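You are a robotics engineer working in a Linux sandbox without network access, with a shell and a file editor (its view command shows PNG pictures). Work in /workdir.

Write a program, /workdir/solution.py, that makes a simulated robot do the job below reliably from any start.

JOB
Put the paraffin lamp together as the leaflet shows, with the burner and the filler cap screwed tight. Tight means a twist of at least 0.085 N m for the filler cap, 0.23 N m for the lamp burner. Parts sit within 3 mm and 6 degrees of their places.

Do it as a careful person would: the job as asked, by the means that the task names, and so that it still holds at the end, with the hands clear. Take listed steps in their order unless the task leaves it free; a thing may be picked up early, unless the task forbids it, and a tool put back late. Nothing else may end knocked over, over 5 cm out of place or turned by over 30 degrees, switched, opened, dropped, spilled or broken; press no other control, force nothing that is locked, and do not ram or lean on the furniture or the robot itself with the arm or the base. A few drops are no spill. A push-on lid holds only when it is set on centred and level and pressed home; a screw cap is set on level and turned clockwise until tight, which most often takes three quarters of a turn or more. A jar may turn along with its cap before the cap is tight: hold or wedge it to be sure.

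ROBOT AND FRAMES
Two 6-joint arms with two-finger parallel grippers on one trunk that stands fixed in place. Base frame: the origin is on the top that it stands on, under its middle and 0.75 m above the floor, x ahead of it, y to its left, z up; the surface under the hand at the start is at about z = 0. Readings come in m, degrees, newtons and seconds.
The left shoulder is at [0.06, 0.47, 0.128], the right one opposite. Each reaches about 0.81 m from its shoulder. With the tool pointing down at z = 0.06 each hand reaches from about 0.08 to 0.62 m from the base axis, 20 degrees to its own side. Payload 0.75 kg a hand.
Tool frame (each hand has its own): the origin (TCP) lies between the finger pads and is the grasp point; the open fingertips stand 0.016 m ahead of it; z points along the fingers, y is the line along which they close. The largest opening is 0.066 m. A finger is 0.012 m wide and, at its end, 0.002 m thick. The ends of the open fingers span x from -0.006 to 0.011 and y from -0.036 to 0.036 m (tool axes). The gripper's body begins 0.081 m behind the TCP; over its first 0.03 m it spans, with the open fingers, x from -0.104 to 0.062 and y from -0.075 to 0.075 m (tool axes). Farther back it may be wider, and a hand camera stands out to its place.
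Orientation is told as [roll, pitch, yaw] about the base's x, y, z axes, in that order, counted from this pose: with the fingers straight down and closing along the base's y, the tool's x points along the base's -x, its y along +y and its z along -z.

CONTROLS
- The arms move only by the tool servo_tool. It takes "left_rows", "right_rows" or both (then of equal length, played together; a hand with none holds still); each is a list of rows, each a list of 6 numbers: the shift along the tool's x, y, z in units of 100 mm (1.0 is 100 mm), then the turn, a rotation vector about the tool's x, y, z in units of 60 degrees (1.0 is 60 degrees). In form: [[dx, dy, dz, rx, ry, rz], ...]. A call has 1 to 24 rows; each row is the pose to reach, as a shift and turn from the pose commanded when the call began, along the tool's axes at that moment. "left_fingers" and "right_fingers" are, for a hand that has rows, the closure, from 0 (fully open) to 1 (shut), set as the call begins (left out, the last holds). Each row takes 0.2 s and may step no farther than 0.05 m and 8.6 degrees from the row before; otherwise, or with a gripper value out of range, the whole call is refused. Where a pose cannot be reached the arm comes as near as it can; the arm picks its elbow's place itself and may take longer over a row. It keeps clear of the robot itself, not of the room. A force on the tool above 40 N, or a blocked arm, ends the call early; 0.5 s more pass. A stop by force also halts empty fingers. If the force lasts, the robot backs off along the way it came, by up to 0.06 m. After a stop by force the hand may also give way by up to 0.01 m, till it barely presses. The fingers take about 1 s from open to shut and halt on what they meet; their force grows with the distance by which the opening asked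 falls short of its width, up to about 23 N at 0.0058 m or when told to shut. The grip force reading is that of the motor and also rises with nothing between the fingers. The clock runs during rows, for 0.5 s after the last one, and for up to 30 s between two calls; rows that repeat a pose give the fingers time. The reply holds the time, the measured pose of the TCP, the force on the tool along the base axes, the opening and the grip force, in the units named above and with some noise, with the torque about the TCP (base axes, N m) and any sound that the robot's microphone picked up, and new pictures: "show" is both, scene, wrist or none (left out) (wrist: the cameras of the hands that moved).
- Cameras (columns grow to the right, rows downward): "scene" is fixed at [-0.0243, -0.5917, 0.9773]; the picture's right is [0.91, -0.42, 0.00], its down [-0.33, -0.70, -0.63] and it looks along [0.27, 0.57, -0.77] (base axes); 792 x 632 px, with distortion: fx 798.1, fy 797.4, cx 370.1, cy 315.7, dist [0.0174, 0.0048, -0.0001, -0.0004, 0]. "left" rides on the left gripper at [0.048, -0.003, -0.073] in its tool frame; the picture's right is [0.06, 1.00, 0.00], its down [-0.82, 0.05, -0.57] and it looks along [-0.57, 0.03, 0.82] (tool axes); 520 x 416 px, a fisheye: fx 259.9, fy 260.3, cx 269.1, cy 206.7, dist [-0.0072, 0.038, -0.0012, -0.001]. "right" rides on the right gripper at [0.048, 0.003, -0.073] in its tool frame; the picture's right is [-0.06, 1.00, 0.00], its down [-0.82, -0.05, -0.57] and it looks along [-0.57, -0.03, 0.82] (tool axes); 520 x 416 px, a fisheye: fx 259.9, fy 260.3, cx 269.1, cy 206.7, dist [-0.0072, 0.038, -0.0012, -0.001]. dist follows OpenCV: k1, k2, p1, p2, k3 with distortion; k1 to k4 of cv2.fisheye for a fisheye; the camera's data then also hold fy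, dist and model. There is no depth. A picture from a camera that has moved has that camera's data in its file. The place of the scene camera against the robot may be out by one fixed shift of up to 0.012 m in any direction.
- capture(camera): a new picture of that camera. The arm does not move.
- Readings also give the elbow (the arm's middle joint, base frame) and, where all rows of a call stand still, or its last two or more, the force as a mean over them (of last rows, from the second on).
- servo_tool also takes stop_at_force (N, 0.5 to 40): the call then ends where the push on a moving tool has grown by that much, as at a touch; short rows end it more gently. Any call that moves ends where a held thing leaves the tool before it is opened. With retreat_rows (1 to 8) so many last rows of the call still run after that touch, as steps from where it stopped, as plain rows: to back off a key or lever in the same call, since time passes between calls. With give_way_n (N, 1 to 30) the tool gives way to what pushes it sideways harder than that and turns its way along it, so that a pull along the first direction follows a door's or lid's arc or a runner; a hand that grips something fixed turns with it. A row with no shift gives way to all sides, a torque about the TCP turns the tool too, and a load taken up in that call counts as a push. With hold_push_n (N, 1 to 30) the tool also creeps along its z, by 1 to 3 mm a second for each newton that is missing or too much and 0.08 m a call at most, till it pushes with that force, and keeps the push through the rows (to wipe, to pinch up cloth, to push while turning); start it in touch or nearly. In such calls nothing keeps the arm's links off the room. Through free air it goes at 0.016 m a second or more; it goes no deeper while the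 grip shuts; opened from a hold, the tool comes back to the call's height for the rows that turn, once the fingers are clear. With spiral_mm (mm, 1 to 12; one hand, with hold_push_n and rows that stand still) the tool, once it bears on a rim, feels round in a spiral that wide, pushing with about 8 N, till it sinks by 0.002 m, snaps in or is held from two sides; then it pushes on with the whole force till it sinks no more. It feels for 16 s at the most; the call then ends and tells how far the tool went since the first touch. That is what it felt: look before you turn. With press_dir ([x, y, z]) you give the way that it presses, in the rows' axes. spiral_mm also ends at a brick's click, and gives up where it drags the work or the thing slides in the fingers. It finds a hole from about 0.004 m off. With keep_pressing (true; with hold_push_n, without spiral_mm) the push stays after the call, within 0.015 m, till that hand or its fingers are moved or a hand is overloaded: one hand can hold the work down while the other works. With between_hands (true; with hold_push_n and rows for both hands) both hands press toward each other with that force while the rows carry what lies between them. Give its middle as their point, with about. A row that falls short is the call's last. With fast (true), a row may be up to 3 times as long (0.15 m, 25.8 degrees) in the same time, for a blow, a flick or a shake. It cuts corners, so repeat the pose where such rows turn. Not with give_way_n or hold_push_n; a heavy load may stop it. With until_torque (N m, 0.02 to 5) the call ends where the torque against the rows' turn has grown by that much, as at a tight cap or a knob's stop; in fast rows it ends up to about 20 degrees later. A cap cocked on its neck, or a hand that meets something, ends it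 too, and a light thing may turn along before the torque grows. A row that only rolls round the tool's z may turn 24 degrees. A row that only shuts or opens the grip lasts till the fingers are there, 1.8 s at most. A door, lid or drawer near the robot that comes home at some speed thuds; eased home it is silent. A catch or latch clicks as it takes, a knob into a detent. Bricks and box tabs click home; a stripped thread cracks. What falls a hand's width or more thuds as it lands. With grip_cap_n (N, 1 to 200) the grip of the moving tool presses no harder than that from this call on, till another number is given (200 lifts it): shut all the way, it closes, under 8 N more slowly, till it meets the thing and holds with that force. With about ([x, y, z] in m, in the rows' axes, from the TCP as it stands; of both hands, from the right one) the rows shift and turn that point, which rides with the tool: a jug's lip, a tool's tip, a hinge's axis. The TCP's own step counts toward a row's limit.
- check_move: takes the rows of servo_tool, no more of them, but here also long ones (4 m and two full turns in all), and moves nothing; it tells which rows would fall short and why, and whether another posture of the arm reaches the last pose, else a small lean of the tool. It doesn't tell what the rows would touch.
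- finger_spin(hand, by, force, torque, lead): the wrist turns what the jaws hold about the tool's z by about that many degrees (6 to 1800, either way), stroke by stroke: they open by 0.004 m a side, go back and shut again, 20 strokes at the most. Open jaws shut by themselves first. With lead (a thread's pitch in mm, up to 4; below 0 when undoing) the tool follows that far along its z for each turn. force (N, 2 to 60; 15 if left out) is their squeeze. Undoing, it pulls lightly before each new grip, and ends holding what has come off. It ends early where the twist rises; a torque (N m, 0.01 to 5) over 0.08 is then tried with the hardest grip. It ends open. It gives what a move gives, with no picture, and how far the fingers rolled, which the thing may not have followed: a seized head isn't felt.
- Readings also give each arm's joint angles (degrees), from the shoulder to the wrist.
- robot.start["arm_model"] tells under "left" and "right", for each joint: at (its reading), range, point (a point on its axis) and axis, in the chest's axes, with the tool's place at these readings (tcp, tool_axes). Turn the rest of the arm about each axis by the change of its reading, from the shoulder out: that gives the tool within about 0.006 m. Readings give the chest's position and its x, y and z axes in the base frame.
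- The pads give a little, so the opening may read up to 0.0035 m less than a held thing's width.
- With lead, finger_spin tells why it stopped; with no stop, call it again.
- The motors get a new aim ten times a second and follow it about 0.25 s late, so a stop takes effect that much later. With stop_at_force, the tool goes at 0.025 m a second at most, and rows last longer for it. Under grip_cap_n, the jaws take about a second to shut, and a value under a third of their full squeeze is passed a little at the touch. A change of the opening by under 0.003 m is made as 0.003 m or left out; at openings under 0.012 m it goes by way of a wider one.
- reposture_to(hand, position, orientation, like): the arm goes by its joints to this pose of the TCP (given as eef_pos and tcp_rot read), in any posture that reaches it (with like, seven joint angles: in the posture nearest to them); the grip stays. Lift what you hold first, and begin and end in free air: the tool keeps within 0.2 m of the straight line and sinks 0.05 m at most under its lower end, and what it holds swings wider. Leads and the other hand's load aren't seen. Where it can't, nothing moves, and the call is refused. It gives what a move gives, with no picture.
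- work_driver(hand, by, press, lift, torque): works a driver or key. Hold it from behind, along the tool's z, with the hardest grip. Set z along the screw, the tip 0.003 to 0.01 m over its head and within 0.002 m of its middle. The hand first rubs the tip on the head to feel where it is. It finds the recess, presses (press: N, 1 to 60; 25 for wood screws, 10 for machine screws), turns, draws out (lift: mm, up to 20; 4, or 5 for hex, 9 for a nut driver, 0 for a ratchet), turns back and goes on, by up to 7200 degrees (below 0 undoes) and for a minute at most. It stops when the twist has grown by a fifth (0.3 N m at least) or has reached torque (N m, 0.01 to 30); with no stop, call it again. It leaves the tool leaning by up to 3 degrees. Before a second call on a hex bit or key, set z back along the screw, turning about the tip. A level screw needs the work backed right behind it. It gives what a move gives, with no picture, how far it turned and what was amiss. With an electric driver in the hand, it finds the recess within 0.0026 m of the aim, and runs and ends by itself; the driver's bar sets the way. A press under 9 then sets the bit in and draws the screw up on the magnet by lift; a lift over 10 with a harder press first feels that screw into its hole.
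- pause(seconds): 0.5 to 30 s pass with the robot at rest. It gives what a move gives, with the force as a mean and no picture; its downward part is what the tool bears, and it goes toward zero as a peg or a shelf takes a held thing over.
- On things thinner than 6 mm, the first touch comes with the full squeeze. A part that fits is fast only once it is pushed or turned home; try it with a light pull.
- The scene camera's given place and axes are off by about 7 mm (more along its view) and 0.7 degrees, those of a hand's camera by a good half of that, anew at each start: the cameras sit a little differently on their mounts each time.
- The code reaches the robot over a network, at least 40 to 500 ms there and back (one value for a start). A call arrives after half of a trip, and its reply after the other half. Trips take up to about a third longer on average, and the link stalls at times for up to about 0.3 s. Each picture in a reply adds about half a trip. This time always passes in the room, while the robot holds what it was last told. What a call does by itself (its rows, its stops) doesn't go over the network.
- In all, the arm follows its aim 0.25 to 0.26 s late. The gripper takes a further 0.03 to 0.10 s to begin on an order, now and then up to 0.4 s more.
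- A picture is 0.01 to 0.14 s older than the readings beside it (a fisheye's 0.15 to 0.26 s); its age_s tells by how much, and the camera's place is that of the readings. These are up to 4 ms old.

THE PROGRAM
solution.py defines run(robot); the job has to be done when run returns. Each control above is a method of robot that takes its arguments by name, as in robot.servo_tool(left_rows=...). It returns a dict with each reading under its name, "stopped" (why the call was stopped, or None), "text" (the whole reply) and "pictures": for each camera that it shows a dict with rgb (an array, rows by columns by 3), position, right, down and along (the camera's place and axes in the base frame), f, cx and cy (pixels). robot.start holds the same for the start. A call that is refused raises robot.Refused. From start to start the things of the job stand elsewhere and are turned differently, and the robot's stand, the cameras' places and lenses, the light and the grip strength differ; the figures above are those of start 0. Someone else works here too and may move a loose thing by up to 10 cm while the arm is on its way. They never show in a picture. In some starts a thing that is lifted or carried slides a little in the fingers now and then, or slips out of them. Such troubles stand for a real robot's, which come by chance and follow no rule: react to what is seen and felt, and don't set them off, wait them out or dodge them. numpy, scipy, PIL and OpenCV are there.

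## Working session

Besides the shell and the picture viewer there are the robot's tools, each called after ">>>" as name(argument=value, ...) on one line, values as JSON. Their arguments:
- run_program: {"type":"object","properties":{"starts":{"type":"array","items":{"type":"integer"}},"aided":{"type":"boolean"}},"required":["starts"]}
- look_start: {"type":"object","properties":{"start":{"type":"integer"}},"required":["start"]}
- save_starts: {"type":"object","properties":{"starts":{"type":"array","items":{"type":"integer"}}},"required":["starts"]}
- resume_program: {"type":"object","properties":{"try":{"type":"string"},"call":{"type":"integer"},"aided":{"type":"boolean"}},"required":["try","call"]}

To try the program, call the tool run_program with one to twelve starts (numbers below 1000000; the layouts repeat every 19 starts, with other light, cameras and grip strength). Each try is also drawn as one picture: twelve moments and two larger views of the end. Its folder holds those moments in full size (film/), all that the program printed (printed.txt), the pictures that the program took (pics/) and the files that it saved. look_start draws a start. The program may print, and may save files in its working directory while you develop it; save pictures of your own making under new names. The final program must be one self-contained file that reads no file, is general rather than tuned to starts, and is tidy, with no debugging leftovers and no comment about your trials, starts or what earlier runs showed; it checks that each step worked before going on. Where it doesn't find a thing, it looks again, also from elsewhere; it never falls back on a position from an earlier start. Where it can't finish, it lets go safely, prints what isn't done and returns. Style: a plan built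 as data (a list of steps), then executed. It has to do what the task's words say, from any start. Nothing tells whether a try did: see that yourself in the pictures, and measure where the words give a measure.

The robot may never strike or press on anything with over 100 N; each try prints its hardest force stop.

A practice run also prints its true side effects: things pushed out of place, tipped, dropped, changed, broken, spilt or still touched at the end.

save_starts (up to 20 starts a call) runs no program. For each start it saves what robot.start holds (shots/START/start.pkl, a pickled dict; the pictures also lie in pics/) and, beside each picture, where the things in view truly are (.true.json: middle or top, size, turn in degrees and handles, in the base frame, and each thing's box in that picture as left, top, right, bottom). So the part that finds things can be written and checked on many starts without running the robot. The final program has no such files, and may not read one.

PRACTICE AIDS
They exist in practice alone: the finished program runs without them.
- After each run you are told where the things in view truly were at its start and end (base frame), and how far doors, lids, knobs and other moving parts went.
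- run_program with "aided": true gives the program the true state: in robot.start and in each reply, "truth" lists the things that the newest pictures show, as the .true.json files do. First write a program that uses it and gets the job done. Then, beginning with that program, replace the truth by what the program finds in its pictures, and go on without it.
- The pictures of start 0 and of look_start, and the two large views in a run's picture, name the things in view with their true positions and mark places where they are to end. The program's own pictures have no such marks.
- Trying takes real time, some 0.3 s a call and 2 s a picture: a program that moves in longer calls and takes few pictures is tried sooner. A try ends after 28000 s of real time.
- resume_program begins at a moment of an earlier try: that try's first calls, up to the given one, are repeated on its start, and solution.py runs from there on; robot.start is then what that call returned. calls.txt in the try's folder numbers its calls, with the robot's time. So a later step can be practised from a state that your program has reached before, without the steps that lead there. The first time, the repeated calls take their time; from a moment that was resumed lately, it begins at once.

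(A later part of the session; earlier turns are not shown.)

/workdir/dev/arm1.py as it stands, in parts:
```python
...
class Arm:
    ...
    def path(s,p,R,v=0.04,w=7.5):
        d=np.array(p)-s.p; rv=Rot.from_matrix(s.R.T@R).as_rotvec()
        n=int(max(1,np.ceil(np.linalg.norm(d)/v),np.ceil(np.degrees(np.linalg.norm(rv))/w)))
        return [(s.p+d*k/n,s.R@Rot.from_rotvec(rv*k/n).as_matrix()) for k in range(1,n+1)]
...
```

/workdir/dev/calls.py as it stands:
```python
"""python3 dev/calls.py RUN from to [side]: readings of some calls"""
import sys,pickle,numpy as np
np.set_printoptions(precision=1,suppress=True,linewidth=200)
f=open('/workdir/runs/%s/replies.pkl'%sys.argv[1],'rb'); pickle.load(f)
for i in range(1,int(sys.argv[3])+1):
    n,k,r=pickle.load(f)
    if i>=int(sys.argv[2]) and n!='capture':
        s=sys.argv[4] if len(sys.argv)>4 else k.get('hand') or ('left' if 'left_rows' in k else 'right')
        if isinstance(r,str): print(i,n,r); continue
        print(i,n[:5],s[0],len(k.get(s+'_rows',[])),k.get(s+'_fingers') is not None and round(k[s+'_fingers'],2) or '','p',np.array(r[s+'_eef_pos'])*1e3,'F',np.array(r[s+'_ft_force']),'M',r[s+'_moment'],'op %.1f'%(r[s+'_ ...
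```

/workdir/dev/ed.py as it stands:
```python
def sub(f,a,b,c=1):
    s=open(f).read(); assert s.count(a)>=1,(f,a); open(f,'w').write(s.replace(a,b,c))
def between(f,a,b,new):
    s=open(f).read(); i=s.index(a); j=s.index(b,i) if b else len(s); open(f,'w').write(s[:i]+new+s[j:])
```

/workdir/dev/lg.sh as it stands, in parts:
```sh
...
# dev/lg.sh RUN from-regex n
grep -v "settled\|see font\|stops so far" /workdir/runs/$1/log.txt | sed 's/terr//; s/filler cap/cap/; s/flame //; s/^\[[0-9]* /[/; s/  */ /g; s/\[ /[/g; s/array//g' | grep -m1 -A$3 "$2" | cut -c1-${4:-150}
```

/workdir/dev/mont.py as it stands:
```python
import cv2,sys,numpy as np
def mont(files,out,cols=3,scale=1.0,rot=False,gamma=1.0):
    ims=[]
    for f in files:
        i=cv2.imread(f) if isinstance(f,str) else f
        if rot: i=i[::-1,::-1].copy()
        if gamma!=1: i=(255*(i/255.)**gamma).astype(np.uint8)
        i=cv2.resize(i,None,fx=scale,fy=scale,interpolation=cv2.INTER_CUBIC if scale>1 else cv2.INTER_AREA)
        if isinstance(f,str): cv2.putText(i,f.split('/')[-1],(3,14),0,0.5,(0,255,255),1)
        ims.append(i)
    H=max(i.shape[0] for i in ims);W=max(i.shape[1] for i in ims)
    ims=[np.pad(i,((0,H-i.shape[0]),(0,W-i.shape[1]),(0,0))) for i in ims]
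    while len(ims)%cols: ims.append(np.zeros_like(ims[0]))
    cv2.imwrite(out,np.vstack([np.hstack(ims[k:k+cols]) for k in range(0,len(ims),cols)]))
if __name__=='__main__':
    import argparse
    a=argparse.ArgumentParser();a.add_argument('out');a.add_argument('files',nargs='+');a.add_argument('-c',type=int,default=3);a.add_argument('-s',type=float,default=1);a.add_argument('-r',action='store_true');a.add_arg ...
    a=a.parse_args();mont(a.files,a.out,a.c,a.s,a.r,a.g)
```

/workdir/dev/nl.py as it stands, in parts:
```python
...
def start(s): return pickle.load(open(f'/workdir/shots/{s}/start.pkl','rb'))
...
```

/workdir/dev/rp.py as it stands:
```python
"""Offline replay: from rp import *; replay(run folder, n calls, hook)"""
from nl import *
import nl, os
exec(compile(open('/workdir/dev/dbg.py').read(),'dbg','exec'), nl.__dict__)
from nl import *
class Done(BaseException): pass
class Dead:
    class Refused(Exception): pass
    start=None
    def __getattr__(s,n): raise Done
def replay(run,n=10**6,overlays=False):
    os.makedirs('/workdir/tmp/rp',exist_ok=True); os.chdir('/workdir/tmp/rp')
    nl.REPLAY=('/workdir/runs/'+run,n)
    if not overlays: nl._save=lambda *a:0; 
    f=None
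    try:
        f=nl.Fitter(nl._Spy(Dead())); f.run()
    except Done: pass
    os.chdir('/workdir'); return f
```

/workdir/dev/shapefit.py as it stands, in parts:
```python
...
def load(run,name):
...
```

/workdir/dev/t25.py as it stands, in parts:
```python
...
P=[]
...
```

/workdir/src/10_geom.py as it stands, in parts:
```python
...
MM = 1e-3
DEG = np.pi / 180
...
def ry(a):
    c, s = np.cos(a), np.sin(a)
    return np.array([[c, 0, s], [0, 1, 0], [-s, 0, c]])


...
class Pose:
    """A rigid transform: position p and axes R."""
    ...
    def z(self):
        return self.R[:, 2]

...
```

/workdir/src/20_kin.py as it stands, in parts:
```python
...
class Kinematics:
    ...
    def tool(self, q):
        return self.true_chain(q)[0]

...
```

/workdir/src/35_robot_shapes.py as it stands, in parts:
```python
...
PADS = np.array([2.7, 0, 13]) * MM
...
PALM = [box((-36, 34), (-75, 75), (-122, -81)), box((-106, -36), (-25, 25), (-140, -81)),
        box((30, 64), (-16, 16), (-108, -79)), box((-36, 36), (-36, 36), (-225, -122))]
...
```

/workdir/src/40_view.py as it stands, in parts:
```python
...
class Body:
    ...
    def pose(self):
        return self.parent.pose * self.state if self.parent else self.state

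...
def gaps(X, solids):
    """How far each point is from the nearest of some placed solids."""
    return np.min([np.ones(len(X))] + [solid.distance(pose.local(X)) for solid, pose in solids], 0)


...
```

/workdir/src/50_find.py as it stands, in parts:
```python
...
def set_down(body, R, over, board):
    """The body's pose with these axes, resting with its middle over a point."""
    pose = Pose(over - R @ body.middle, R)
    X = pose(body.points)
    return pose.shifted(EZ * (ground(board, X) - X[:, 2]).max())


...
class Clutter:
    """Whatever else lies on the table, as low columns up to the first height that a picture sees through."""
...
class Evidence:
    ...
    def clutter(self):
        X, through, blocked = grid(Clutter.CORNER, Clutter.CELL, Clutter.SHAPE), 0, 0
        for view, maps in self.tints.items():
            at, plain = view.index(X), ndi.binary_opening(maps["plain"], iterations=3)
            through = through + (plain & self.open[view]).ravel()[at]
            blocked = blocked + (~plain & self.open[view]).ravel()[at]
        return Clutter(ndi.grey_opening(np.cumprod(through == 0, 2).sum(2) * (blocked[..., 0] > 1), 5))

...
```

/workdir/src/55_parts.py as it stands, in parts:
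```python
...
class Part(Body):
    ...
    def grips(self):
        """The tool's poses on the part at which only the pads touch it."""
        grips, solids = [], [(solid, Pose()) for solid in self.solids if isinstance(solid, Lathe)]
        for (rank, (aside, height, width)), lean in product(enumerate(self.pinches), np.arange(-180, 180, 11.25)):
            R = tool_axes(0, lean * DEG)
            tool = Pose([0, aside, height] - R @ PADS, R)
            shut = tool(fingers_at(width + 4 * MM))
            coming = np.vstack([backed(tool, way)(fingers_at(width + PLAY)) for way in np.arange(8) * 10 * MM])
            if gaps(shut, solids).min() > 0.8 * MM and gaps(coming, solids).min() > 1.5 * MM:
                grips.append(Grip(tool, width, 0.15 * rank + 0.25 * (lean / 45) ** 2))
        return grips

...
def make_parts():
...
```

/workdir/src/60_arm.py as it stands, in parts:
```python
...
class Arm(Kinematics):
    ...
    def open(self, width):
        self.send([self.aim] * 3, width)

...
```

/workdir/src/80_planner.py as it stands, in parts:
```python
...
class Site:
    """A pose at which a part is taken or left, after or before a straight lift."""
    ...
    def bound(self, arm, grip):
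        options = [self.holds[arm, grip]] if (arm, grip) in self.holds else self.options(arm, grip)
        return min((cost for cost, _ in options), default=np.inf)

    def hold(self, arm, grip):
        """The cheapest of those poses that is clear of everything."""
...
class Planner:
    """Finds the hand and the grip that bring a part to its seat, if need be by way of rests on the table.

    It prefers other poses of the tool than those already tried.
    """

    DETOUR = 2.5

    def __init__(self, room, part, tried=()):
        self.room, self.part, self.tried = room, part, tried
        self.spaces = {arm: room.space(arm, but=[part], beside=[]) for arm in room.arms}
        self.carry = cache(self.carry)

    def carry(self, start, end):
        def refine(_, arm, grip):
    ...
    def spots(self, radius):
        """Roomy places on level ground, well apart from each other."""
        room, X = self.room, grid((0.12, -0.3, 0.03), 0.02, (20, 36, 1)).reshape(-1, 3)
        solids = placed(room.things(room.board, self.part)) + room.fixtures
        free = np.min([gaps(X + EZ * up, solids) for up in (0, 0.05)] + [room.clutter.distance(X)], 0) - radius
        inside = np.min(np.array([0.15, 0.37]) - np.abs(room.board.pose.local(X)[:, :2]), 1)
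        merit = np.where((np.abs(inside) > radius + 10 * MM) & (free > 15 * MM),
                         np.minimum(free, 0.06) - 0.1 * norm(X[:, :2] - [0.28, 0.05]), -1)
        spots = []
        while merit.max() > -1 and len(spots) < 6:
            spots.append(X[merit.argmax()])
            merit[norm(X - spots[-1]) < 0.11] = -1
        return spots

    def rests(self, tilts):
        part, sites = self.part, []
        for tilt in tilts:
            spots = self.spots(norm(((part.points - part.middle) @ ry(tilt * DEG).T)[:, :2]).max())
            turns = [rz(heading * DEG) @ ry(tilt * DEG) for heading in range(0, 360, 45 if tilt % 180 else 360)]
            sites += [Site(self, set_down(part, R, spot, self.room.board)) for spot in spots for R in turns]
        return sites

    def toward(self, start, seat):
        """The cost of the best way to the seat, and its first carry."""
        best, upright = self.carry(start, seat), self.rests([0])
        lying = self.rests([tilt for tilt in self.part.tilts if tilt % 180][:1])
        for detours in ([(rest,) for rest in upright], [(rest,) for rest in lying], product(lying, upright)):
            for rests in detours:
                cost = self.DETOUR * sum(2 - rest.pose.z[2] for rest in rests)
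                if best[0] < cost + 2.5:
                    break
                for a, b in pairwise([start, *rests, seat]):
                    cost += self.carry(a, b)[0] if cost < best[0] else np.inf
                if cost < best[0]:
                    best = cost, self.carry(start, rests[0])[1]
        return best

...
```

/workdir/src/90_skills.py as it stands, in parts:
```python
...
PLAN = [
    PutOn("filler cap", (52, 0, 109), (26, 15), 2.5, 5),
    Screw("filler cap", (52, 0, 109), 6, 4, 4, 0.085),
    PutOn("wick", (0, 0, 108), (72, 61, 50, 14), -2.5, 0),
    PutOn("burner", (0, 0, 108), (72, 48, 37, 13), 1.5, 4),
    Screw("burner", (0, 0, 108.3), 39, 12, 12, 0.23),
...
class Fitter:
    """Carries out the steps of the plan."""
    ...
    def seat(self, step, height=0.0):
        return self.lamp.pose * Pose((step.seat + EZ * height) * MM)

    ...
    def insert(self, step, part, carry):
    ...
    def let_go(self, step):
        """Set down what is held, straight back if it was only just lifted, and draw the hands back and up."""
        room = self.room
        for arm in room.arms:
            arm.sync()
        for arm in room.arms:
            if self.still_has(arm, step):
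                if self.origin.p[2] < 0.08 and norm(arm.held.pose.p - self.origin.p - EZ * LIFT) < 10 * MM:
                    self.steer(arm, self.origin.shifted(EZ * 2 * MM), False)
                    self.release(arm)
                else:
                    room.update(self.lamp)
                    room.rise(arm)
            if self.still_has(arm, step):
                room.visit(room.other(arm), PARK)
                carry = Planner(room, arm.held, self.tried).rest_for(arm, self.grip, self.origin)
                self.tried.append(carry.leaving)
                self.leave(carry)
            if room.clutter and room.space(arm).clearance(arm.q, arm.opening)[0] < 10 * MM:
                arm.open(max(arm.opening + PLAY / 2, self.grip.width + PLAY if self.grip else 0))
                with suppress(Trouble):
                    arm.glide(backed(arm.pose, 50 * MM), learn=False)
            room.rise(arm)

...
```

>>> run_program(starts=[55,74,93,59,38,41,42], aided=true)

```text
start 55: the program ran to its end; ended at 2195 s after 971 calls; force stops 0; side effects: none; picture: runs/038_start55/film.png
truly, at the start (base frame, m): round wick middle [0.265, 0.36, 0.039], turned 149.0 degrees; flame spreader middle [0.46, 0.043, 0.03], turned 15.0 degrees; shade ring middle [0.482, -0.168, 0.023], turned -120.0 degrees; lamp chimney middle [0.058, 0.117, 0.026], turned -82.0 degrees; opal lamp shade middle [0.38, 0.36, 0.052], turned -90.0 degrees; filler cap middle [0.141, 0.123, 0.007], turned 167.0 degrees; lamp burner middle [0.322, -0.106, 0.037], turned 175.0 degrees; khaki shorts middle [0.341, -0.424, 0.034], its own corners (two of the hem, then the upper outer ends) [[0.351, -0.378, 0.001], [0.222, -0.387, 0.001], [0.223, -0.491, 0.006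], [0.371, -0.517, 0.002]], the middle of its top edge [0.265, -0.444, 0.001], 18% lying open; lamp font middle [0.29, 0.09, 0.095], turned -90.0 degrees; lamp board middle [0.32, 0.09, 0.012], turned -90.0 degrees; paraffin lamp leaflet middle [0.609, 0.389, 0.133], turned -83.0 degrees
truly, at the end (base frame, m): round wick middle [0.29, 0.09, 0.147], turned 111.0 degrees; flame spreader middle [0.29, 0.09, 0.175], turned 6.0 degrees; shade ring middle [0.289, 0.09, 0.168], turned -46.0 degrees; lamp chimney middle [0.289, 0.091, 0.221], turned -164.0 degrees; opal lamp shade middle [0.289, 0.09, 0.213], turned 74.0 degrees; lamp burner middle [0.289, 0.092, 0.145], turned -168.0 degrees; khaki shorts middle [0.341, -0.424, 0.034], its own corners (two of the hem, then the upper outer ends) [[0.351, -0.378, 0.001], [0.222, -0.387, 0.001], [0.223, -0.491, 0.006], [0.371, -0.517, 0.002]], the middle of its top edge [0.265, -0.444, 0.001], 18% lying open; paraffin lamp leaflet middle [0.609, 0.389, 0.133], turned -83.0 degrees
filler cap: the filler cap doesn't come to hand
shade: the font isn't where it should be
The lamp is put together.

[1375 c971 2195s] END mem 340 cpu 170

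start 74: the program ran to its end; ended at 1517 s after 803 calls; force stops 0; side effects: none; picture: runs/038_start74/film.png
truly, at the start (base frame, m): round wick middle [0.265, 0.36, 0.039], turned 149.0 degrees; flame spreader middle [0.46, 0.043, 0.03], turned 15.0 degrees; shade ring middle [0.482, -0.168, 0.023], turned -120.0 degrees; lamp chimney middle [0.058, 0.117, 0.026], turned -82.0 degrees; opal lamp shade middle [0.38, 0.36, 0.052], turned -90.0 degrees; filler cap middle [0.141, 0.123, 0.007], turned 167.0 degrees; lamp burner middle [0.322, -0.106, 0.037], turned 175.0 degrees; lamp font middle [0.29, 0.09, 0.095], turned -90.0 degrees; lamp board middle [0.32, 0.09, 0.012], turned -90.0 degrees; paraffin lamp leaflet middle [0.609, 0.389, 0.133], turned -83.0 degrees; khaki shorts middle [0.341, -0.424, 0.034], its own corners (two of the hem, then the upper outer ends) [[0.351, -0.378, 0.001], [0.222, -0.387, 0.001], [0.223, -0.491, 0.006], [0.371, -0.517, 0.002]], the middle of its top edge [0.265, -0.444, 0.001], 18% lying open
truly, at the end (base frame, m): shade ring middle [0.29, 0.09, 0.168], turned -41.0 degrees; lamp chimney middle [0.289, 0.091, 0.221], turned -150.0 degrees; opal lamp shade middle [0.291, 0.089, 0.213], turned -139.0 degrees; lamp burner middle [0.29, 0.092, 0.145], turned 172.0 degrees; khaki shorts middle [0.341, -0.424, 0.034], its own corners (two of the hem, then the upper outer ends) [[0.351, -0.378, 0.001], [0.222, -0.387, 0.001], [0.223, -0.491, 0.006], [0.371, -0.517, 0.002]], the middle of its top edge [0.265, -0.444, 0.001], 18% lying open; paraffin lamp leaflet middle [0.609, 0.389, 0.133], turned -83.0 degrees
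The lamp is put together.

[945 c803 1517s] END mem 329 cpu 105

start 93: the program ran to its end; ended at 1679 s after 843 calls; force stops 0; side effects: none; picture: runs/038_start93/film.png
truly, at the start (base frame, m): round wick middle [0.265, 0.36, 0.039], turned 149.0 degrees; flame spreader middle [0.46, 0.043, 0.03], turned 15.0 degrees; shade ring middle [0.482, -0.168, 0.023], turned -120.0 degrees; lamp chimney middle [0.058, 0.117, 0.026], turned -82.0 degrees; opal lamp shade middle [0.38, 0.36, 0.052], turned -90.0 degrees; filler cap middle [0.141, 0.123, 0.007], turned 167.0 degrees; lamp burner middle [0.322, -0.106, 0.037], turned 175.0 degrees; khaki shorts middle [0.341, -0.424, 0.034], its own corners (two of the hem, then the upper outer ends) [[0.351, -0.378, 0.001], [0.222, -0.387, 0.001], [0.223, -0.491, 0.006], [0.371, -0.517, 0.002]], the middle of its top edge [0.265, -0.444, 0.001], 18% lying open; paraffin lamp leaflet middle [0.609, 0.389, 0.133], turned -83.0 degrees; lamp font middle [0.29, 0.09, 0.095], turned -90.0 degrees; lamp board middle [0.32, 0.09, 0.012], turned -90.0 degrees
truly, at the end (base frame, m): shade ring middle [0.29, 0.091, 0.168], turned -42.0 degrees; lamp chimney middle [0.29, 0.091, 0.221], turned 145.0 degrees; opal lamp shade middle [0.29, 0.092, 0.213], turned -133.0 degrees; filler cap middle [0.289, 0.04, 0.128], turned -27.0 degrees; khaki shorts middle [0.341, -0.424, 0.034], its own corners (two of the hem, then the upper outer ends) [[0.351, -0.378, 0.001], [0.222, -0.387, 0.001], [0.223, -0.491, 0.006], [0.371, -0.517, 0.002]], the middle of its top edge [0.265, -0.444, 0.001], 18% lying open; paraffin lamp leaflet middle [0.609, 0.389, 0.133], turned -83.0 degrees
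chimney: the left arm stopped: stopped in row 4 (left hand): the held thing left the tool; the commanded pose is now the measured one
chimney: the left arm stopped: stopped in row 9 (left hand): the held thing left the tool; the commanded pose is now the measured one
The lamp is put together.

[1021 c843 1679s] END mem 337 cpu 115

start 59: the program ran to its end; ended at 1336 s after 698 calls; force stops 0; side effects: none; picture: runs/038_start59/film.png
truly, at the start (base frame, m): round wick middle [0.417, -0.01, 0.039], turned -39.0 degrees; flame spreader middle [0.395, -0.119, 0.03], turned 178.0 degrees; shade ring middle [0.373, -0.26, 0.026], turned 14.0 degrees; lamp chimney middle [0.063, 0.114, 0.026], turned 108.0 degrees; opal lamp shade middle [0.38, 0.31, 0.052], turned -90.0 degrees; filler cap middle [0.155, 0.279, 0.007], turned 23.0 degrees; lamp burner middle [0.15, 0.184, 0.032], turned 143.0 degrees; lamp font middle [0.29, 0.04, 0.095], turned -90.0 degrees; lamp board middle [0.32, 0.04, 0.012], turned -90.0 degrees; paraffin lamp leaflet middle [0.617, 0.305, 0.133], turned -87.0 degrees
truly, at the end (base frame, m): shade ring middle [0.288, 0.043, 0.168], turned 77.0 degrees; lamp chimney middle [0.288, 0.042, 0.221], turned 109.0 degrees; opal lamp shade middle [0.288, 0.044, 0.213], turned -108.0 degrees; filler cap middle [0.288, -0.009, 0.128], turned -65.0 degrees; lamp burner middle [0.288, 0.043, 0.145], turned -141.0 degrees; khaki shorts middle [0.341, -0.473, 0.034], its own corners (two of the hem, then the upper outer ends) [[0.351, -0.428, 0.001], [0.222, -0.437, 0.001], [0.223, -0.541, 0.006], [0.371, -0.567, 0.002]], the middle of its top edge [0.265, -0.494, 0.001], 18% lying open
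The lamp is put together.

[822 c698 1336s] END mem 318 cpu 68

start 38: the program ran to its end; ended at 2365 s after 1118 calls; force stops 0; side effects: none; picture: runs/038_start38/film.png
truly, at the start (base frame, m): round wick middle [0.223, 0.332, 0.039], turned 4.0 degrees; flame spreader middle [0.381, -0.257, 0.03], turned 115.0 degrees; shade ring middle [0.426, -0.089, 0.026], turned 64.0 degrees; lamp chimney middle [0.145, 0.314, 0.067], turned -162.0 degrees; opal lamp shade middle [0.38, 0.36, 0.052], turned -90.0 degrees; filler cap middle [0.224, 0.424, 0.019], turned 106.0 degrees; lamp burner middle [0.252, -0.054, 0.037], turned -79.0 degrees; khaki shorts middle [0.341, -0.424, 0.034], its own corners (two of the hem, then the upper outer ends) [[0.351, -0.378, 0.001], [0.222, -0.387, 0.001], [0.223, -0.491, 0.006], [0.371, -0.517, 0.002]], the middle of its top edge [0.265, -0.444, 0.001], 18% lying open; paraffin lamp leaflet middle [0.621, 0.318, 0.133], turned -87.0 degrees; lamp font middle [0.29, 0.09, 0.095], turned -90.0 degrees; lamp board middle [0.32, 0.09, 0.012], turned -90.0 degrees
truly, at the end (base frame, m): shade ring middle [0.29, 0.09, 0.168], turned 66.0 degrees; lamp chimney middle [0.29, 0.09, 0.221], turned -26.0 degrees; opal lamp shade middle [0.29, 0.091, 0.213], turned 174.0 degrees; filler cap middle [0.289, 0.038, 0.128], turned -5.0 degrees; lamp burner middle [0.289, 0.091, 0.145], turned -142.0 degrees; khaki shorts middle [0.341, -0.424, 0.034], its own corners (two of the hem, then the upper outer ends) [[0.351, -0.378, 0.001], [0.222, -0.387, 0.001], [0.223, -0.491, 0.006], [0.371, -0.517, 0.002]], the middle of its top edge [0.265, -0.444, 0.001], 18% lying open
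filler cap: injected
wick: injected
burner: injected
flame spreader: injected
shade ring: injected
chimney: injected
chimney: the left arm stopped: stopped in row 14 (left hand): the held thing left the tool; the commanded pose is now the measured one
shade: injected
shade: the left arm stopped: stopped in row 6 (left hand): the held thing left the tool; the commanded pose is now the measured one
The lamp is put together.

[1368 c1118 2365s] END mem 341 cpu 157

start 41: the program ran to its end; ended at 2450 s after 1206 calls; force stops 0; side effects: none; picture: runs/038_start41/film.png
truly, at the start (base frame, m): round wick middle [0.135, 0.317, 0.015], turned 90.0 degrees; flame spreader middle [0.371, -0.125, 0.03], turned -91.0 degrees; shade ring middle [0.395, -0.26, 0.026], turned -168.0 degrees; lamp chimney middle [0.211, 0.176, 0.079], turned -135.0 degrees; opal lamp shade middle [0.363, 0.318, 0.052], turned 119.0 degrees; filler cap middle [0.403, 0.142, 0.019], turned 42.0 degrees; lamp burner middle [0.49, -0.08, 0.032], turned -170.0 degrees; lamp font middle [0.29, 0.04, 0.095], turned -90.0 degrees; lamp board middle [0.32, 0.04, 0.012], turned -90.0 degrees; paraffin lamp leaflet middle [0.619, 0.288, 0.133], turned -88.0 degrees
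truly, at the end (base frame, m): round wick middle [0.288, 0.043, 0.147], turned 19.0 degrees; flame spreader middle [0.288, 0.041, 0.175], turned -77.0 degrees; shade ring middle [0.287, 0.041, 0.168], turned -41.0 degrees; lamp chimney middle [0.288, 0.042, 0.221], turned -124.0 degrees; opal lamp shade middle [0.289, 0.041, 0.213], turned -175.0 degrees; filler cap middle [0.286, -0.01, 0.128], turned 23.0 degrees; lamp burner middle [0.288, 0.043, 0.145], turned -164.0 degrees; khaki shorts middle [0.341, -0.473, 0.034], its own corners (two of the hem, then the upper outer ends) [[0.351, -0.428, 0.001], [0.222, -0.437, 0.001], [0.223, -0.541, 0.006], [0.371, -0.567, 0.002]], the middle of its top edge [0.265, -0.494, 0.001], 18% lying open
filler cap: injected
wick: the wick has moved
wick: injected
burner: injected
flame spreader: injected
shade ring: injected
chimney: injected
chimney: something is in the left hand's way
shade: injected
The lamp is put together.

[1419 c1206 2450s] END mem 323 cpu 150

start 42: the program ran to its end; ended at 3190 s after 1187 calls; force stops 0; side effects: none; picture: runs/038_start42/film.png
truly, at the start (base frame, m): round wick middle [0.452, -0.006, 0.039], turned -179.0 degrees; flame spreader middle [0.149, -0.049, 0.018], turned -169.0 degrees; shade ring middle [0.43, -0.202, 0.026], turned -40.0 degrees; lamp chimney middle [0.209, 0.37, 0.079], turned 45.0 degrees; opal lamp shade middle [0.347, 0.33, 0.052], turned 103.0 degrees; filler cap middle [0.128, 0.233, 0.007], turned -43.0 degrees; lamp burner middle [0.259, -0.11, 0.037], turned -90.0 degrees; lamp font middle [0.29, 0.04, 0.095], turned -90.0 degrees; lamp board middle [0.32, 0.04, 0.012], turned -90.0 degrees; paraffin lamp leaflet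 middle [0.622, 0.276, 0.133], turned -81.0 degrees; khaki shorts middle [0.341, -0.473, 0.034], its own corners (two of the hem, then the upper outer ends) [[0.351, -0.428, 0.001], [0.222, -0.437, 0.001], [0.223, -0.541, 0.006], [0.371, -0.567, 0.002]], the middle of its top edge [0.265, -0.494, 0.001], 18% lying open
truly, at the end (base frame, m): shade ring middle [0.289, 0.041, 0.168], turned 66.0 degrees; lamp chimney middle [0.289, 0.04, 0.221], turned -133.0 degrees; opal lamp shade middle [0.288, 0.042, 0.213], turned 53.0 degrees; filler cap middle [0.289, -0.011, 0.128], turned -172.0 degrees; khaki shorts middle [0.341, -0.473, 0.034], its own corners (two of the hem, then the upper outer ends) [[0.351, -0.428, 0.001], [0.222, -0.437, 0.001], [0.223, -0.541, 0.006], [0.371, -0.567, 0.002]], the middle of its top edge [0.265, -0.494, 0.001], 18% lying open
filler cap: injected
wick: injected
burner: injected
flame spreader: the flame spreader has moved
flame spreader: injected
flame spreader: row 13 steps farther than a row can; nothing moved
shade ring: injected
chimney: injected
chimney: something is in the left hand's way
shade: injected
The lamp is put together.

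[1793 c1187 3190s] END mem 344 cpu 186
```

```bash
cd /workdir; F() { grep -v "see font" runs/$1/log.txt | grep -v "^     [a-z]" | grep -B$3 -A$4 -m$5 "$2" | sed 's/terr//; s/^\[[0-9]* /[/; s/  */ /g; s/\[ /[/g; s/filler //' | cut -c1-${6:-125}; }; echo 55; grep "CARRY\|REVERSED" runs/038_start55/log.txt | head -12 | sed 's/terr//; s/^\[[0-9]* /[/; s/  */ /g; s/ q .*//' | cut -c1-125; echo 41; F 038_start41 "chimney: injected" 3 8 1; echo 93; F 038_start93 "^chimney: the left" 4 0 2; echo 38; F 038_start38 "^chimney: the left" 7 0 1
```

```text
55
[c27 75s] CARRY chimney left grip z 112 beta -45 cost 0.9+0.6 to rest [220. 260. 12.] [0. 0. 1.]
[c56 200s] CARRY filler cap left grip z 6 beta -169 cost 0.7+0.6 to rest [ 140. -120. 14.] [ 0. 0. -1.]
[c85 290s] CARRY filler cap right grip z 6 beta -180 cost 1.2+0.4 to rest [140. 40. 14.] [ 0. 0. -1.]
[c112 365s] CARRY filler cap left grip z 6 beta -180 cost 1.0+0.3 to rest [420. 160. 26.] [ 0. 0. -1.]
[c139 444s] CARRY filler cap left grip z 6 beta -180 cost 1.3+0.4 to rest [140. 160. 14.] [ 0. 0. -1.]
[c171 523s] CARRY chimney left grip z 112 beta 0 cost 0.0+0.0 to rest [420. 200. 12.] [0. 0. 1.]
[c219 662s] CARRY filler cap left grip z 6 beta 146 cost 1.6+2.5 to rest [135.1 64.9 12.4] [ 0.7 -0.7 0. ]
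[c252 768s] CARRY filler cap right grip z 8 beta 79 cost 2.2+2.2 to seat
[c463 1140s] CARRY wick left grip z 40 beta 0 cost 0.0+0.5 to seat
[c516 1256s] CARRY burner left grip z 42 beta 23 cost 0.1+0.1 to seat
[c687 1555s] CARRY flame spreader left grip z 26 beta 11 cost 0.0+0.0 to seat
[c736 1662s] CARRY shade ring right grip z 14 beta 23 cost 0.1+0.2 to seat
41
[c937 1860s] see chimney #101 sup 0.75 moved [-0.1 0. -0.1] 0.2 [-0.3 1.4 -0.2] tilt 0/0 yaw -135.0
[c939 1864s] settled [0.7 0.2 -0.5] 0.2
[c940 1867s] shut left 37.8 13.1
chimney: injected
[c942 1870s] LET GO
[c972 1949s] LOCATED board [326.9 38.9 0.2] [8.6 8.6 9.1 8.7 9. 9.2 8.8 9.5 9. 9.4 9.6 7.7 9.3 9.4 9.5] mem 318
[c973 1949s] plan chimney
[c973 1949s] CARRY chimney left grip z 44 beta 11 cost 0.1+0.0 to seat q [57.3 -1. 124.2 11.8 50.6 -54.6] [61.5 17.5 70.6 0.8
[c973 1949s] route left 2
[c976 1965s] see chimney #103 sup 0.76 moved [0. 0.4 -1. ] 0.1 [0.2 1.7 0.5] tilt 0/0 yaw -135.0
[c978 1970s] see chimney #104 sup 0.70 moved [0.1 -0. -0.5] 0.1 [0.3 1.5 0. ] tilt 0/0 yaw -135.0
chimney: something is in the left hand's way
93
[c613 1205s] shut left 39.0 12.2
[c615 1208s] see chimney #82 sup 0.77 moved [0.1 -0.2 0.4] 0.1 [-1.9 0.5 -0.1] tilt 0/0 yaw 47.0
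[c615 1208s] route left 3
[c616 1208s] STOPPED servo_tool stopped in row 4 (left hand): the held thing left the tool; the commanded pose is now the mea
chimney: the left arm stopped: stopped in row 4 (left hand): the held thing left the tool; the commanded pose is now the meas
--
[c652 1313s] see chimney #86 sup 0.71 moved [-0.4 0. -1.3] 0.3 [-1.4 -0.4 0. ] tilt 0/0 yaw 37.0
[c652 1313s] route left 4
[c653 1313s] STOPPED servo_tool stopped in row 9 (left hand): the held thing left the tool; the commanded pose is now the mea
[c653 1313s] TEXT servo_tool ['heard: thud']
chimney: the left arm stopped: stopped in row 9 (left hand): the held thing left the tool; the commanded pose is now the meas
38
[c864 1787s] see chimney #85 sup 0.69 moved [0.1 -0.6 1.1] 1.8 [-2.1 0.7 -0.7] tilt 98/96 yaw -86.0
[c866 1792s] see chimney #86 sup 0.68 moved [-0.3 0.4 -1. ] 0.5 [-2.5 0.4 -1.4] tilt 97/96 yaw -86.0
[c867 1795s] settled [0.8 0.2 -0.6] 0.2
[c868 1798s] shut left 49.9 12.3
[c870 1802s] see chimney #87 sup 0.56 moved [0.2 -0.3 -0. ] 0.6 [-3. 0.8 -1. ] tilt 97/96 yaw -87.0
[c870 1802s] route left 5
[c871 1802s] STOPPED servo_tool stopped in row 14 (left hand): the held thing left the tool; the commanded pose is now the me
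chimney: the left arm stopped: stopped in row 14 (left hand): the held thing left the tool; the commanded pose is now the mea
```

```bash
cd /workdir && G() { grep -v "see font\|settled\|route" runs/$1/log.txt | grep -v "^     \(lea\|fon\|sha\|fl\)" | awk "/$2/{f=1} f" | head -$3 | sed 's/terr//; s/^\[[0-9]* /[/; s/  */ /g; s/\[ /[/g; s/filler //; s/ q \[.*//; s/board.*//; s/stopped in.*//; s/moved \[[^]]*\]//' | cut -c1-100; }; echo 93; G 038_start93 "plan chimney" 29 | grep -v "plan\|LET GO\|STOPPED\|LOCATED"; echo 38; G 038_start38 "plan chimney" 14 | grep -v "plan\|STOPPED\|LOCATED"; for s in 93 38; do grep -c "left the tool" runs/038_start$s/log.txt; done; python3 dev/calls.py 038_start93 649 654 | cut -c1-130
```

```text
93
[c606 1184s] CARRY chimney left grip z 112 beta 11 cost 0.0+0.0 to seat
[c609 1194s] see chimney #80 sup 0.79  0.3 [-2.6 -0.2 0.1] tilt 0/0 yaw 47.0
[c611 1199s] see chimney #81 sup 0.80  0.1 [-2.2 0. -0.1] tilt 0/0 yaw 47.0
[c613 1205s] shut left 39.0 12.2
[c615 1208s] see chimney #82 sup 0.77  0.1 [-1.9 0.5 -0.1] tilt 0/0 yaw 47.0
chimney: the left arm stopped: 
[c619 1214s] misfit at 0 [186.2 -70.1 10.4] [-98.5 -158. ]
 chimney [126.2 236.1 68. ] [-2.4 -1.3 1. ] tilt 0/0 yaw 37.0
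[c643 1282s] CARRY chimney left grip z 112 beta 11 cost 0.1+0.2 to seat
[c646 1298s] see chimney #84 sup 0.77  0.2 [-1.4 -0.4 0.2] tilt 0/0 yaw 37.0
[c648 1303s] see chimney #85 sup 0.77  0.1 [-1.7 -0.4 -0. ] tilt 0/0 yaw 37.0
[c650 1310s] shut left 38.0 12.8
[c652 1313s] see chimney #86 sup 0.71  0.3 [-1.4 -0.4 0. ] tilt 0/0 yaw 37.0
[c653 1313s] TEXT servo_tool ['heard: thud']
chimney: the left arm stopped: 
[c656 1319s] misfit at 0 [120.8 22.5 17.3] [-50.1 -109.9]
 chimney [39.3 205.9 25.6] [-2.3 -1.6 -0.4] tilt 96/96 yaw 101.0
[c680 1385s] CARRY chimney left grip z 112 beta 56 cost 0.5+0.9 to seat
[c684 1409s] see chimney #88 sup 0.66  0.1 [-1.6 -0.7 -0.7] tilt 96/96 yaw 101.0
[c687 1416s] see chimney #89 sup 0.77  0.0 [-2. -0.7 -0.2] tilt 96/96 yaw 101.0
38
[c816 1646s] CARRY chimney left grip z 100 beta 11 cost 0.0+0.1 to seat
[c819 1657s] see chimney #82 sup 0.71  0.3 [-1.8 1.2 0.5] tilt 0/0 yaw -162.0
[c821 1662s] see chimney #83 sup 0.69  0.1 [-1.9 1.3 0.2] tilt 0/0 yaw -162.0
[c826 1672s] shut left 39.199999999999996 12.6
chimney: injected
[c828 1675s] LET GO
 chimney [41.7 328.3 25.8] [-2.7 -0. -0.2] tilt 96/96 yaw -86.0
[c860 1758s] CARRY chimney left grip z 8 beta -90 cost 0.3+0.1 to rest [307.8 307.8 46.4] [-0.7 -0.7
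[c864 1787s] see chimney #85 sup 0.69  1.8 [-2.1 0.7 -0.7] tilt 98/96 yaw -86.0
[c866 1792s] see chimney #86 sup 0.68  0.5 [-2.5 0.4 -1.4] tilt 97/96 yaw -86.0
[c868 1798s] shut left 49.9 12.3
4
4
649 servo l 11  p [123.7 223.7 126.3] F [ 0.2 -0.9  4.8] M [0.24, 0.07, 0.01] op 51.0 0.0
650 servo l 7 1.0 p [123.7 223.8 125.8] F [0.8 1.6 9.1] M [0.26, 0.2, -0.07] op 38.0 12.8
651 servo l 13  p [122.9 223.9 163.1] F [ 1.8 -0.8 -6.4] M [-0.22, -0.02, 0.03] op 38.0 12.9
653 servo l 23  p [157.3 165.2 301.2] F [-0.9 -0.1 -3.1] M [-0.14, -0.11, 0.05] op 5.7 0.1
654 repos l 0  p [157.5 165.3 301.1] F [-0.2  0.1  3.3] M [-0.07, 0.06, 0.04] op 0.0 7.7
```

```bash
cd /workdir && python3 - <<'E'
import pickle, numpy as np
f=open('runs/038_start38/replies.pkl','rb'); pickle.load(f)
for i in range(1,842):
    n,k,r=pickle.load(f)
    if i>=823 and not isinstance(r,str):
        t=[(t['centre'],t['tilt']) for t in r.get('truth') or [] if 'chimney' in t['name']]
        print(i,n[:5],len(k.get('left_rows',[])),k.get('left_fingers') and round(k['left_fingers'],2),np.round(np.array(r['left_eef_pos'])*1e3),np.round(r['left_ft_force']),r['left_opening'],t, 'heard' in r['text'])
E
```

```text
823 servo 3 None [148. 319. 111.] [-2.  6. -3.] 0.0515 [([0.145, 0.314, 0.067], 0)] False
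824 servo 3 None [148. 318. 110.] [-3.  6. -2.] 0.0515 [([0.145, 0.314, 0.067], 0)] False
825 servo 2 None [147. 317. 111.] [ 3. -6.  2.] 0.0515 [([0.145, 0.314, 0.067], 0)] False
826 servo 7 1.0 [146. 317. 111.] [ 1. -3.  0.] 0.0392 [([0.144, 0.314, 0.067], 0)] False
827 servo 13 None [148. 317. 151.] [ 1.  0. -7.] 0.0392 [([0.146, 0.314, 0.106], 0)] FalseTraceback (most recent call last):
  File "<stdin>", line 7, in <module>
KeyError: 'left_eef_pos'
```

```bash
cd /workdir && cat > dev/trace.py <<'E'
"""python3 dev/trace.py RUN from to side name: the calls with the true place of a thing"""
import pickle, numpy as np, sys
run,a,b,side,name=sys.argv[1:6]
f=open('runs/%s/replies.pkl'%run,'rb'); pickle.load(f)
for i in range(1,int(b)+1):
    n,k,r=pickle.load(f)
    if i>=int(a) and not isinstance(r,str):
        t=[(t['centre'],t['tilt']) for t in r.get('truth') or [] if name in t['name']]
        if n=='capture': print(i,'cap',t)
        else: print(i,n[:5],len(k.get(side+'_rows',[])),k.get(side+'_fingers') and round(k[side+'_fingers'],2),np.round(np.array(r[side+'_eef_pos'])*1e3),np.round(r[side+'_ft_force']),r[side+'_opening'],*t, 'heard'*('heard' in r['text']))
E
python3 dev/trace.py 038_start38 828 838 left chimney
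```

```text
828 cap [([0.146, 0.314, 0.106], 0)]
829 repos 0 None [148. 317. 151.] [ 1. -1.  1.] 0.0392 ([0.145, 0.314, 0.107], 0) 
830 repos 0 None [148. 317. 151.] [ 1. -1.  2.] 0.0392 ([0.145, 0.314, 0.106], 0) 
831 servo 13 None [148. 314. 118.] [-2.  3. 14.] 0.0392 ([0.145, 0.312, 0.079], 1) 
832 servo 3 None [148. 314. 118.] [-1. -0. -2.] 0.0392 ([0.145, 0.312, 0.079], 1) 
833 servo 3 0.23 [148. 314. 118.] [ 2. -3. -0.] 0.0513 ([0.141, 0.312, 0.077], 5) 
834 servo 12 None [147. 317. 133.] [ 0. -2. -6.] 0.0511 ([0.051, 0.324, 0.031], 91) 
835 servo 12 None [143. 325. 176.] [-0. -2. -5.] 0.0511 ([0.038, 0.325, 0.026], 96) 
836 servo 7 None [143. 327. 218.] [-3.  3. -7.] 0.0511 ([0.038, 0.325, 0.026], 96) 
837 servo 20 0.0 [228. 397. 269.] [-4.  1. -7.] 0.0661 ([0.038, 0.325, 0.026], 96) 
838 servo 20 0.0 [256. 495. 309.] [-5. -2. -6.] 0.0661 ([0.038, 0.325, 0.026], 96) 
```

```bash
cd /workdir && export OMP_NUM_THREADS=1 && python3 - <<'E'
import sys; sys.path.insert(0,'dev')
from ed import sub, between
f='src/90_skills.py'
sub(f,'straight back if it was only just lifted, and draw','straight back if it lay right below, and draw')
sub(f,'if self.origin.p[2] < 0.08 and norm','if abs(self.origin.z[2]) < 0.5 and norm')
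sub('src/55_parts.py','''            if gaps(shut, solids).min() > 0.8 * MM and gaps(coming, solids).min() > 1.5 * MM:
''','''            palm = gaps(self.points, [(solid, tool) for solid in PALM]).min()
            if gaps(shut, solids).min() > 0.8 * MM and gaps(coming, solids).min() > 1.5 * MM and palm > 10 * MM:
''')
E
cat > dev/gr.py <<'E'
from nl import *
for p in make_parts().values():
    d={}
    for g in p.grips: d.setdefault(round(g.tool(PADS)[2]*1e3),[]).append(round(np.arctan2(g.tool.z[0], -g.tool.z[2])/DEG))
    if p.name in('chimney','filler cap'): print(p.name,{k:len(v) if len(v)>24 else v for k,v in d.items()})
    else: print(p.name,{k:len(v) for k,v in d.items()})
E
python3 dev/gr.py; for s in 038_start74 038_start93 038_start42 037_start61; do grep "CARRY filler" runs/$s/log.txt | sed 's/^\[[^]]*\]//; s/  */ /g; s/ q .*//; s/CARRY filler cap//' | cut -c1-100; done
```

```text
filler cap {6: 30, 5: [-11, 23], 8: 32}
wick {40: 32, 27: 32}
burner {42: 13, 43: 4, 45: 20, 14: 20}
flame spreader {26: 32}
shade ring {14: 42}
chimney {112: [-124, -112, -101, -90, -79, -68, -56, -45, -34, -23, -11, 0, 11, 23, 34, 45, 56, 68, 79, 90, 101, 112, 124], 100: [-124, -112, -101, -90, -79, -68, -56, -45, -34, -23, -11, 0, 11, 23, 34, 45, 56, 68, 79, 90, 101, 112, 124], 44: 25, 8: [-180, -169, -158, -146, -135, -124, -112, -101, -90, -79, -68, -56, 68, 79, 90, 101, 112, 124, 135, 146, 158, 169]}
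shade {70: 15, 72: 14, 73: 2}
  left grip z 6 beta -180 cost 0.4+0.3 to rest [200. -40. 26.] [ 0. 0. -1.]
  right grip z 6 beta 146 cost 1.8+2.8 to rest [ 133. -140. 12.4] [1. 0. 0.]
  right grip z 6 beta -56 cost 0.6+1.3 to seat
  left grip z 8 beta 0 cost 1.5+0.0 to seat
  left grip z 6 beta -124 cost 3.4+2.3 to rest [ 140. -113. 12.4] [-0. -1. 0.]
  right grip z 8 beta -68 cost 0.8+1.4 to seat
  left grip z 6 beta 146 cost 1.3+1.1 to rest [233. 180. 24.4] [1. 0. 0.]
  left grip z 6 beta 146 cost 1.3+2.7 to rest [140. 47. 12.4] [-0. -1. 0.]
  right grip z 8 beta 56 cost 2.6+1.0 to seat
  left grip z 6 beta 146 cost 1.1+2.1 to rest [113. 240. 12.4] [1. 0. 0.]
  left grip z 6 beta 146 cost 1.0+3.1 to rest [113. 240. 12.4] [1. 0. 0.]
  left grip z 6 beta -45 cost 1.0+0.8 to seat
```

```bash
cd /workdir && export OMP_NUM_THREADS=1 && cp -r src /workdir/tmp/src_new && cat > dev/flip.py <<'E'
import sys, io, contextlib
from rp import *
import nl
class Stop(BaseException): pass
ch=nl.Fitter.choose; n=[0]; S=[]
def choose(s,step,part):
    n[0]+=1
    if n[0]==int(sys.argv[2]): S.append((s,step,part)); raise Done
    return ch(s,step,part)
nl.Fitter.choose=choose
with contextlib.redirect_stdout(io.StringIO()): replay(sys.argv[1])
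s,step,part=S[0]; room=s.room
st=dict(board=room.board.state,lamp=room.lamp.state,leaflet=room.leaflet.state,parts={k:p.state for k,p in room.parts.items()},arms=[(a.state,a.q) for a in room.arms],clutter=room.clutter.table)
st['board'],st['lamp'],st['leaflet']=[(x.p,x.R) for x in (st['board'],st['lamp'],st['leaflet'])]; st['parts']={k:(x.p,x.R) for k,x in st['parts'].items()}
pickle.dump(st,open('/workdir/tmp/flip_%s_%s.pkl'%(sys.argv[1],sys.argv[2]),'wb')); print(n,part.pose.p,part.pose.z)
E
cp old/src_036/55_parts.py /tmp/x.py; python3 - <<'E'
import sys; sys.path.insert(0,'/workdir/dev')
from ed import sub
sub('/workdir/src/55_parts.py',' and palm > 10 * MM',' and palm > -99')
E
(python3 dev/flip.py 038_start55 2 & python3 dev/flip.py 038_start55 5; wait) 2>&1 | tail -4; cp tmp/src_new/55_parts.py src/55_parts.py; rm -r tmp/src_new
```

```text
[2] [0.1 0.1 0. ] [ 0.  0. -1.]
[5] [0.4 0.2 0. ] [-0.  0. -1.]
```

```bash
cd /workdir && export OMP_NUM_THREADS=1 && cat > dev/flip2.py <<'E'
from nl import *
class Fake:
    Refused=Exception
    def __init__(s): s.start=pickle.load(open('/workdir/runs/038_start55/replies.pkl','rb'))
def load(path):
    st=pickle.load(open(path,'rb')); f=Fitter(Fake()); r=f.room
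    r.board.state,r.lamp.state,r.leaflet.state=[Pose(*st[k]) for k in ('board','lamp','leaflet')]
    for k,x in st['parts'].items(): r.parts[k].state=Pose(*x)
    for a,(s,q) in zip(r.arms,st['arms']): a.state,a.q=s,q
    r.clutter=Clutter(np.zeros((90,140),int)); r.clutter.table=st['clutter']; return f
beta=lambda g: round(np.arctan2(g.tool.z[0], -g.tool.z[2])/DEG)
if __name__=='__main__':
  for path in sorted(glob.glob('/workdir/tmp/flip_*.pkl')):
    f=load(path); part=f.room.parts['filler cap']; P=Planner(f.room,part); start=Site(P,part.pose); seat=Site(P,f.seat(PLAN[0],5),.021)
    print(path[-8:],part.pose.p*1e3); lying=P.rests([90])
    print(' spots',[tuple(np.int32(x[:2]*1e3).tolist()) for x in P.spots(.0145)])
    for arm in f.room.arms:
        print(' ',arm.side,'take',sorted({beta(g) for g in part.grips if start.hold(arm,g)[0]<9}))
        print('     seat',sorted({beta(g) for g in part.grips if seat.hold(arm,g)[0]<9}))
        d={}
        for g in part.grips:
            if 110<abs(beta(g)) and g.tool(PADS)[2]<.007: d[beta(g)]=(sum(l.bound(arm,g)<9 for l in lying),sum(l.hold(arm,g)[0]<9 for l in lying))
        print('     lay',{k:v for k,v in d.items() if v[0]})
E
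python3 dev/flip2.py
```

```text
55_2.pkl [135.96 122.85  13.73]
 spots [(200, -39), (139, 60), (380, -19), (420, 160), (139, 180), (139, -139)]
  left take [-180, -169, -158, -146, -135, 146, 158, 169]
     seat [-68, -56, -45, -34, -23, -11, 0, 11, 23, 34, 45, 56, 68]
     lay {-180: (np.int64(21), 0), -169: (np.int64(27), 0), -158: (np.int64(28), 0), -146: (np.int64(33), 0), -135: (np.int64(38), 0), -124: (np.int64(39), np.int64(6)), -112: (np.int64(42), np.int64(11)), 112: (np.int64(42), np.int64(17)), 124: (np.int64(39), np.int64(11)), 135: (np.int64(38), np.int64(6)), 146: (np.int64(33), np.int64(2)), 158: (np.int64(28), 0), 169: (np.int64(27), 0)}
  right take [-169, -158]
     seat [-79, -68, -56, -45, -34, -23, -11, 11, 23, 34, 45, 56, 68, 79, 90]
     lay {-180: (np.int64(17), 0), -169: (np.int64(22), 0), -158: (np.int64(26), 0), -146: (np.int64(30), 0), -135: (np.int64(33), np.int64(1)), -124: (np.int64(36), np.int64(9)), -112: (np.int64(38), np.int64(12)), 112: (np.int64(38), np.int64(18)), 124: (np.int64(36), np.int64(17)), 135: (np.int64(33), np.int64(8)), 146: (np.int64(30), np.int64(5)), 158: (np.int64(25), 0), 169: (np.int64(22), 0)}
55_5.pkl [419.34 160.97  23.16]
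 spots [(200, -39), (139, 60), (380, -19), (420, 160), (139, 180), (139, -139)]
  left take [-180, -169, 169]
     seat [-68, -56, -45, -34, -23, -11, 0, 11, 23, 34, 45, 56, 68]
     lay {-180: (np.int64(21), 0), -169: (np.int64(27), 0), -158: (np.int64(28), 0), -146: (np.int64(33), 0), -135: (np.int64(38), 0), -124: (np.int64(39), np.int64(6)), -112: (np.int64(42), np.int64(11)), 112: (np.int64(42), np.int64(17)), 124: (np.int64(39), np.int64(11)), 135: (np.int64(38), np.int64(5)), 146: (np.int64(33), np.int64(2)), 158: (np.int64(28), 0), 169: (np.int64(27), 0)}
  right take []
     seat [-79, -68, -56, -45, -34, -23, -11, 11, 23, 34, 45, 56, 68, 79, 90]
     lay {-180: (np.int64(16), 0), -169: (np.int64(22), 0), -158: (np.int64(25), 0), -146: (np.int64(30), 0), -135: (np.int64(33), np.int64(1)), -124: (np.int64(36), np.int64(9)), -112: (np.int64(38), np.int64(12)), 112: (np.int64(38), np.int64(18)), 124: (np.int64(36), np.int64(15)), 135: (np.int64(33), np.int64(7)), 146: (np.int64(30), np.int64(4)), 158: (np.int64(25), 0), 169: (np.int64(22), 0)}
```

```bash
cd /workdir && export OMP_NUM_THREADS=1 && python3 - <<'E'
import sys; sys.path.insert(0,'dev')
from ed import sub, between
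f='src/80_planner.py'
sub(f,'''        for detours in ([(rest,) for rest in upright], [(rest,) for rest in lying], product(lying, upright)):
''','''        reversed_ = self.rests([180] * int(start.pose.z[2] < -0.5))
        for detours in (product(upright), product(lying), product(lying, upright), product(reversed_, lying)):
''')
sub(f,'len(spots) < 6','len(spots) < self.SPOTS'); sub(f,'< 0.11] = -1','< self.APART] = -1'); sub(f,'45 if tilt % 180','self.STEP if tilt % 180')
sub(f,'DETOUR = 2.5','DETOUR, SPOTS, APART, STEP = 2.5, 6, 0.11, 45')
E
cat > dev/flip3.py <<'E'
from flip2 import *
import nl
nl.Planner.SPOTS,nl.Planner.APART,nl.Planner.STEP=int(sys.argv[1]),float(sys.argv[2]),int(sys.argv[3])
f=load('/workdir/tmp/flip_038_start55_2.pkl'); r=f.room; part=r.parts['filler cap']; out=[]; t=time.process_time()
for xy in [(.136,.123),(.42,.16),(.14,.04),(.14,-.12),(.2,-.04),(.4,-.25),(.25,-.22),(.13,.23),(.38,-.02),(.44,.24)]:
    part.state=set_down(part,ry(np.pi),np.r_[xy,0],r.board); P=Planner(r,part)
    c,k=P.toward(Site(P,part.pose),Site(P,f.seat(PLAN[0],5),.021)); out.append('%.1f%s'%(c,'' if not k else 'r' if k.end.pose.z[2]<-.5 else ''))
print(sys.argv[1:],*out,'cpu each %.0f'%((time.process_time()-t)/10))
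E
(python3 dev/flip3.py 6 .11 45 & python3 dev/flip3.py 12 .07 45; wait; python3 dev/flip3.py 6 .11 30 & python3 dev/flip3.py 10 .08 30; wait)
```

```text
['6', '.11', '45'] 24.7r 24.6r 14.4 13.4 12.7 13.3 12.3 19.1 24.7r 24.6r cpu each 21
['12', '.07', '45'] 17.3 17.2 12.9 11.8 11.9 11.9 11.5 12.3 23.6r 17.5 cpu each 30
['6', '.11', '30'] 15.1 15.0 14.2 13.3 12.6 13.1 12.1 15.0 24.5r 15.3 cpu each 19
Still running in the background as job /tmp/bash_jobs.1000/e26b89cccafb (pid 30341).
```

```bash
tail -1 /tmp/bash_jobs.1000/e26b89cccafb/stdout
```

```text
['10', '.08', '30'] 15.3 15.3 14.0 13.0 12.1 12.6 11.6 15.2 24.1r 15.6 cpu each 31
```

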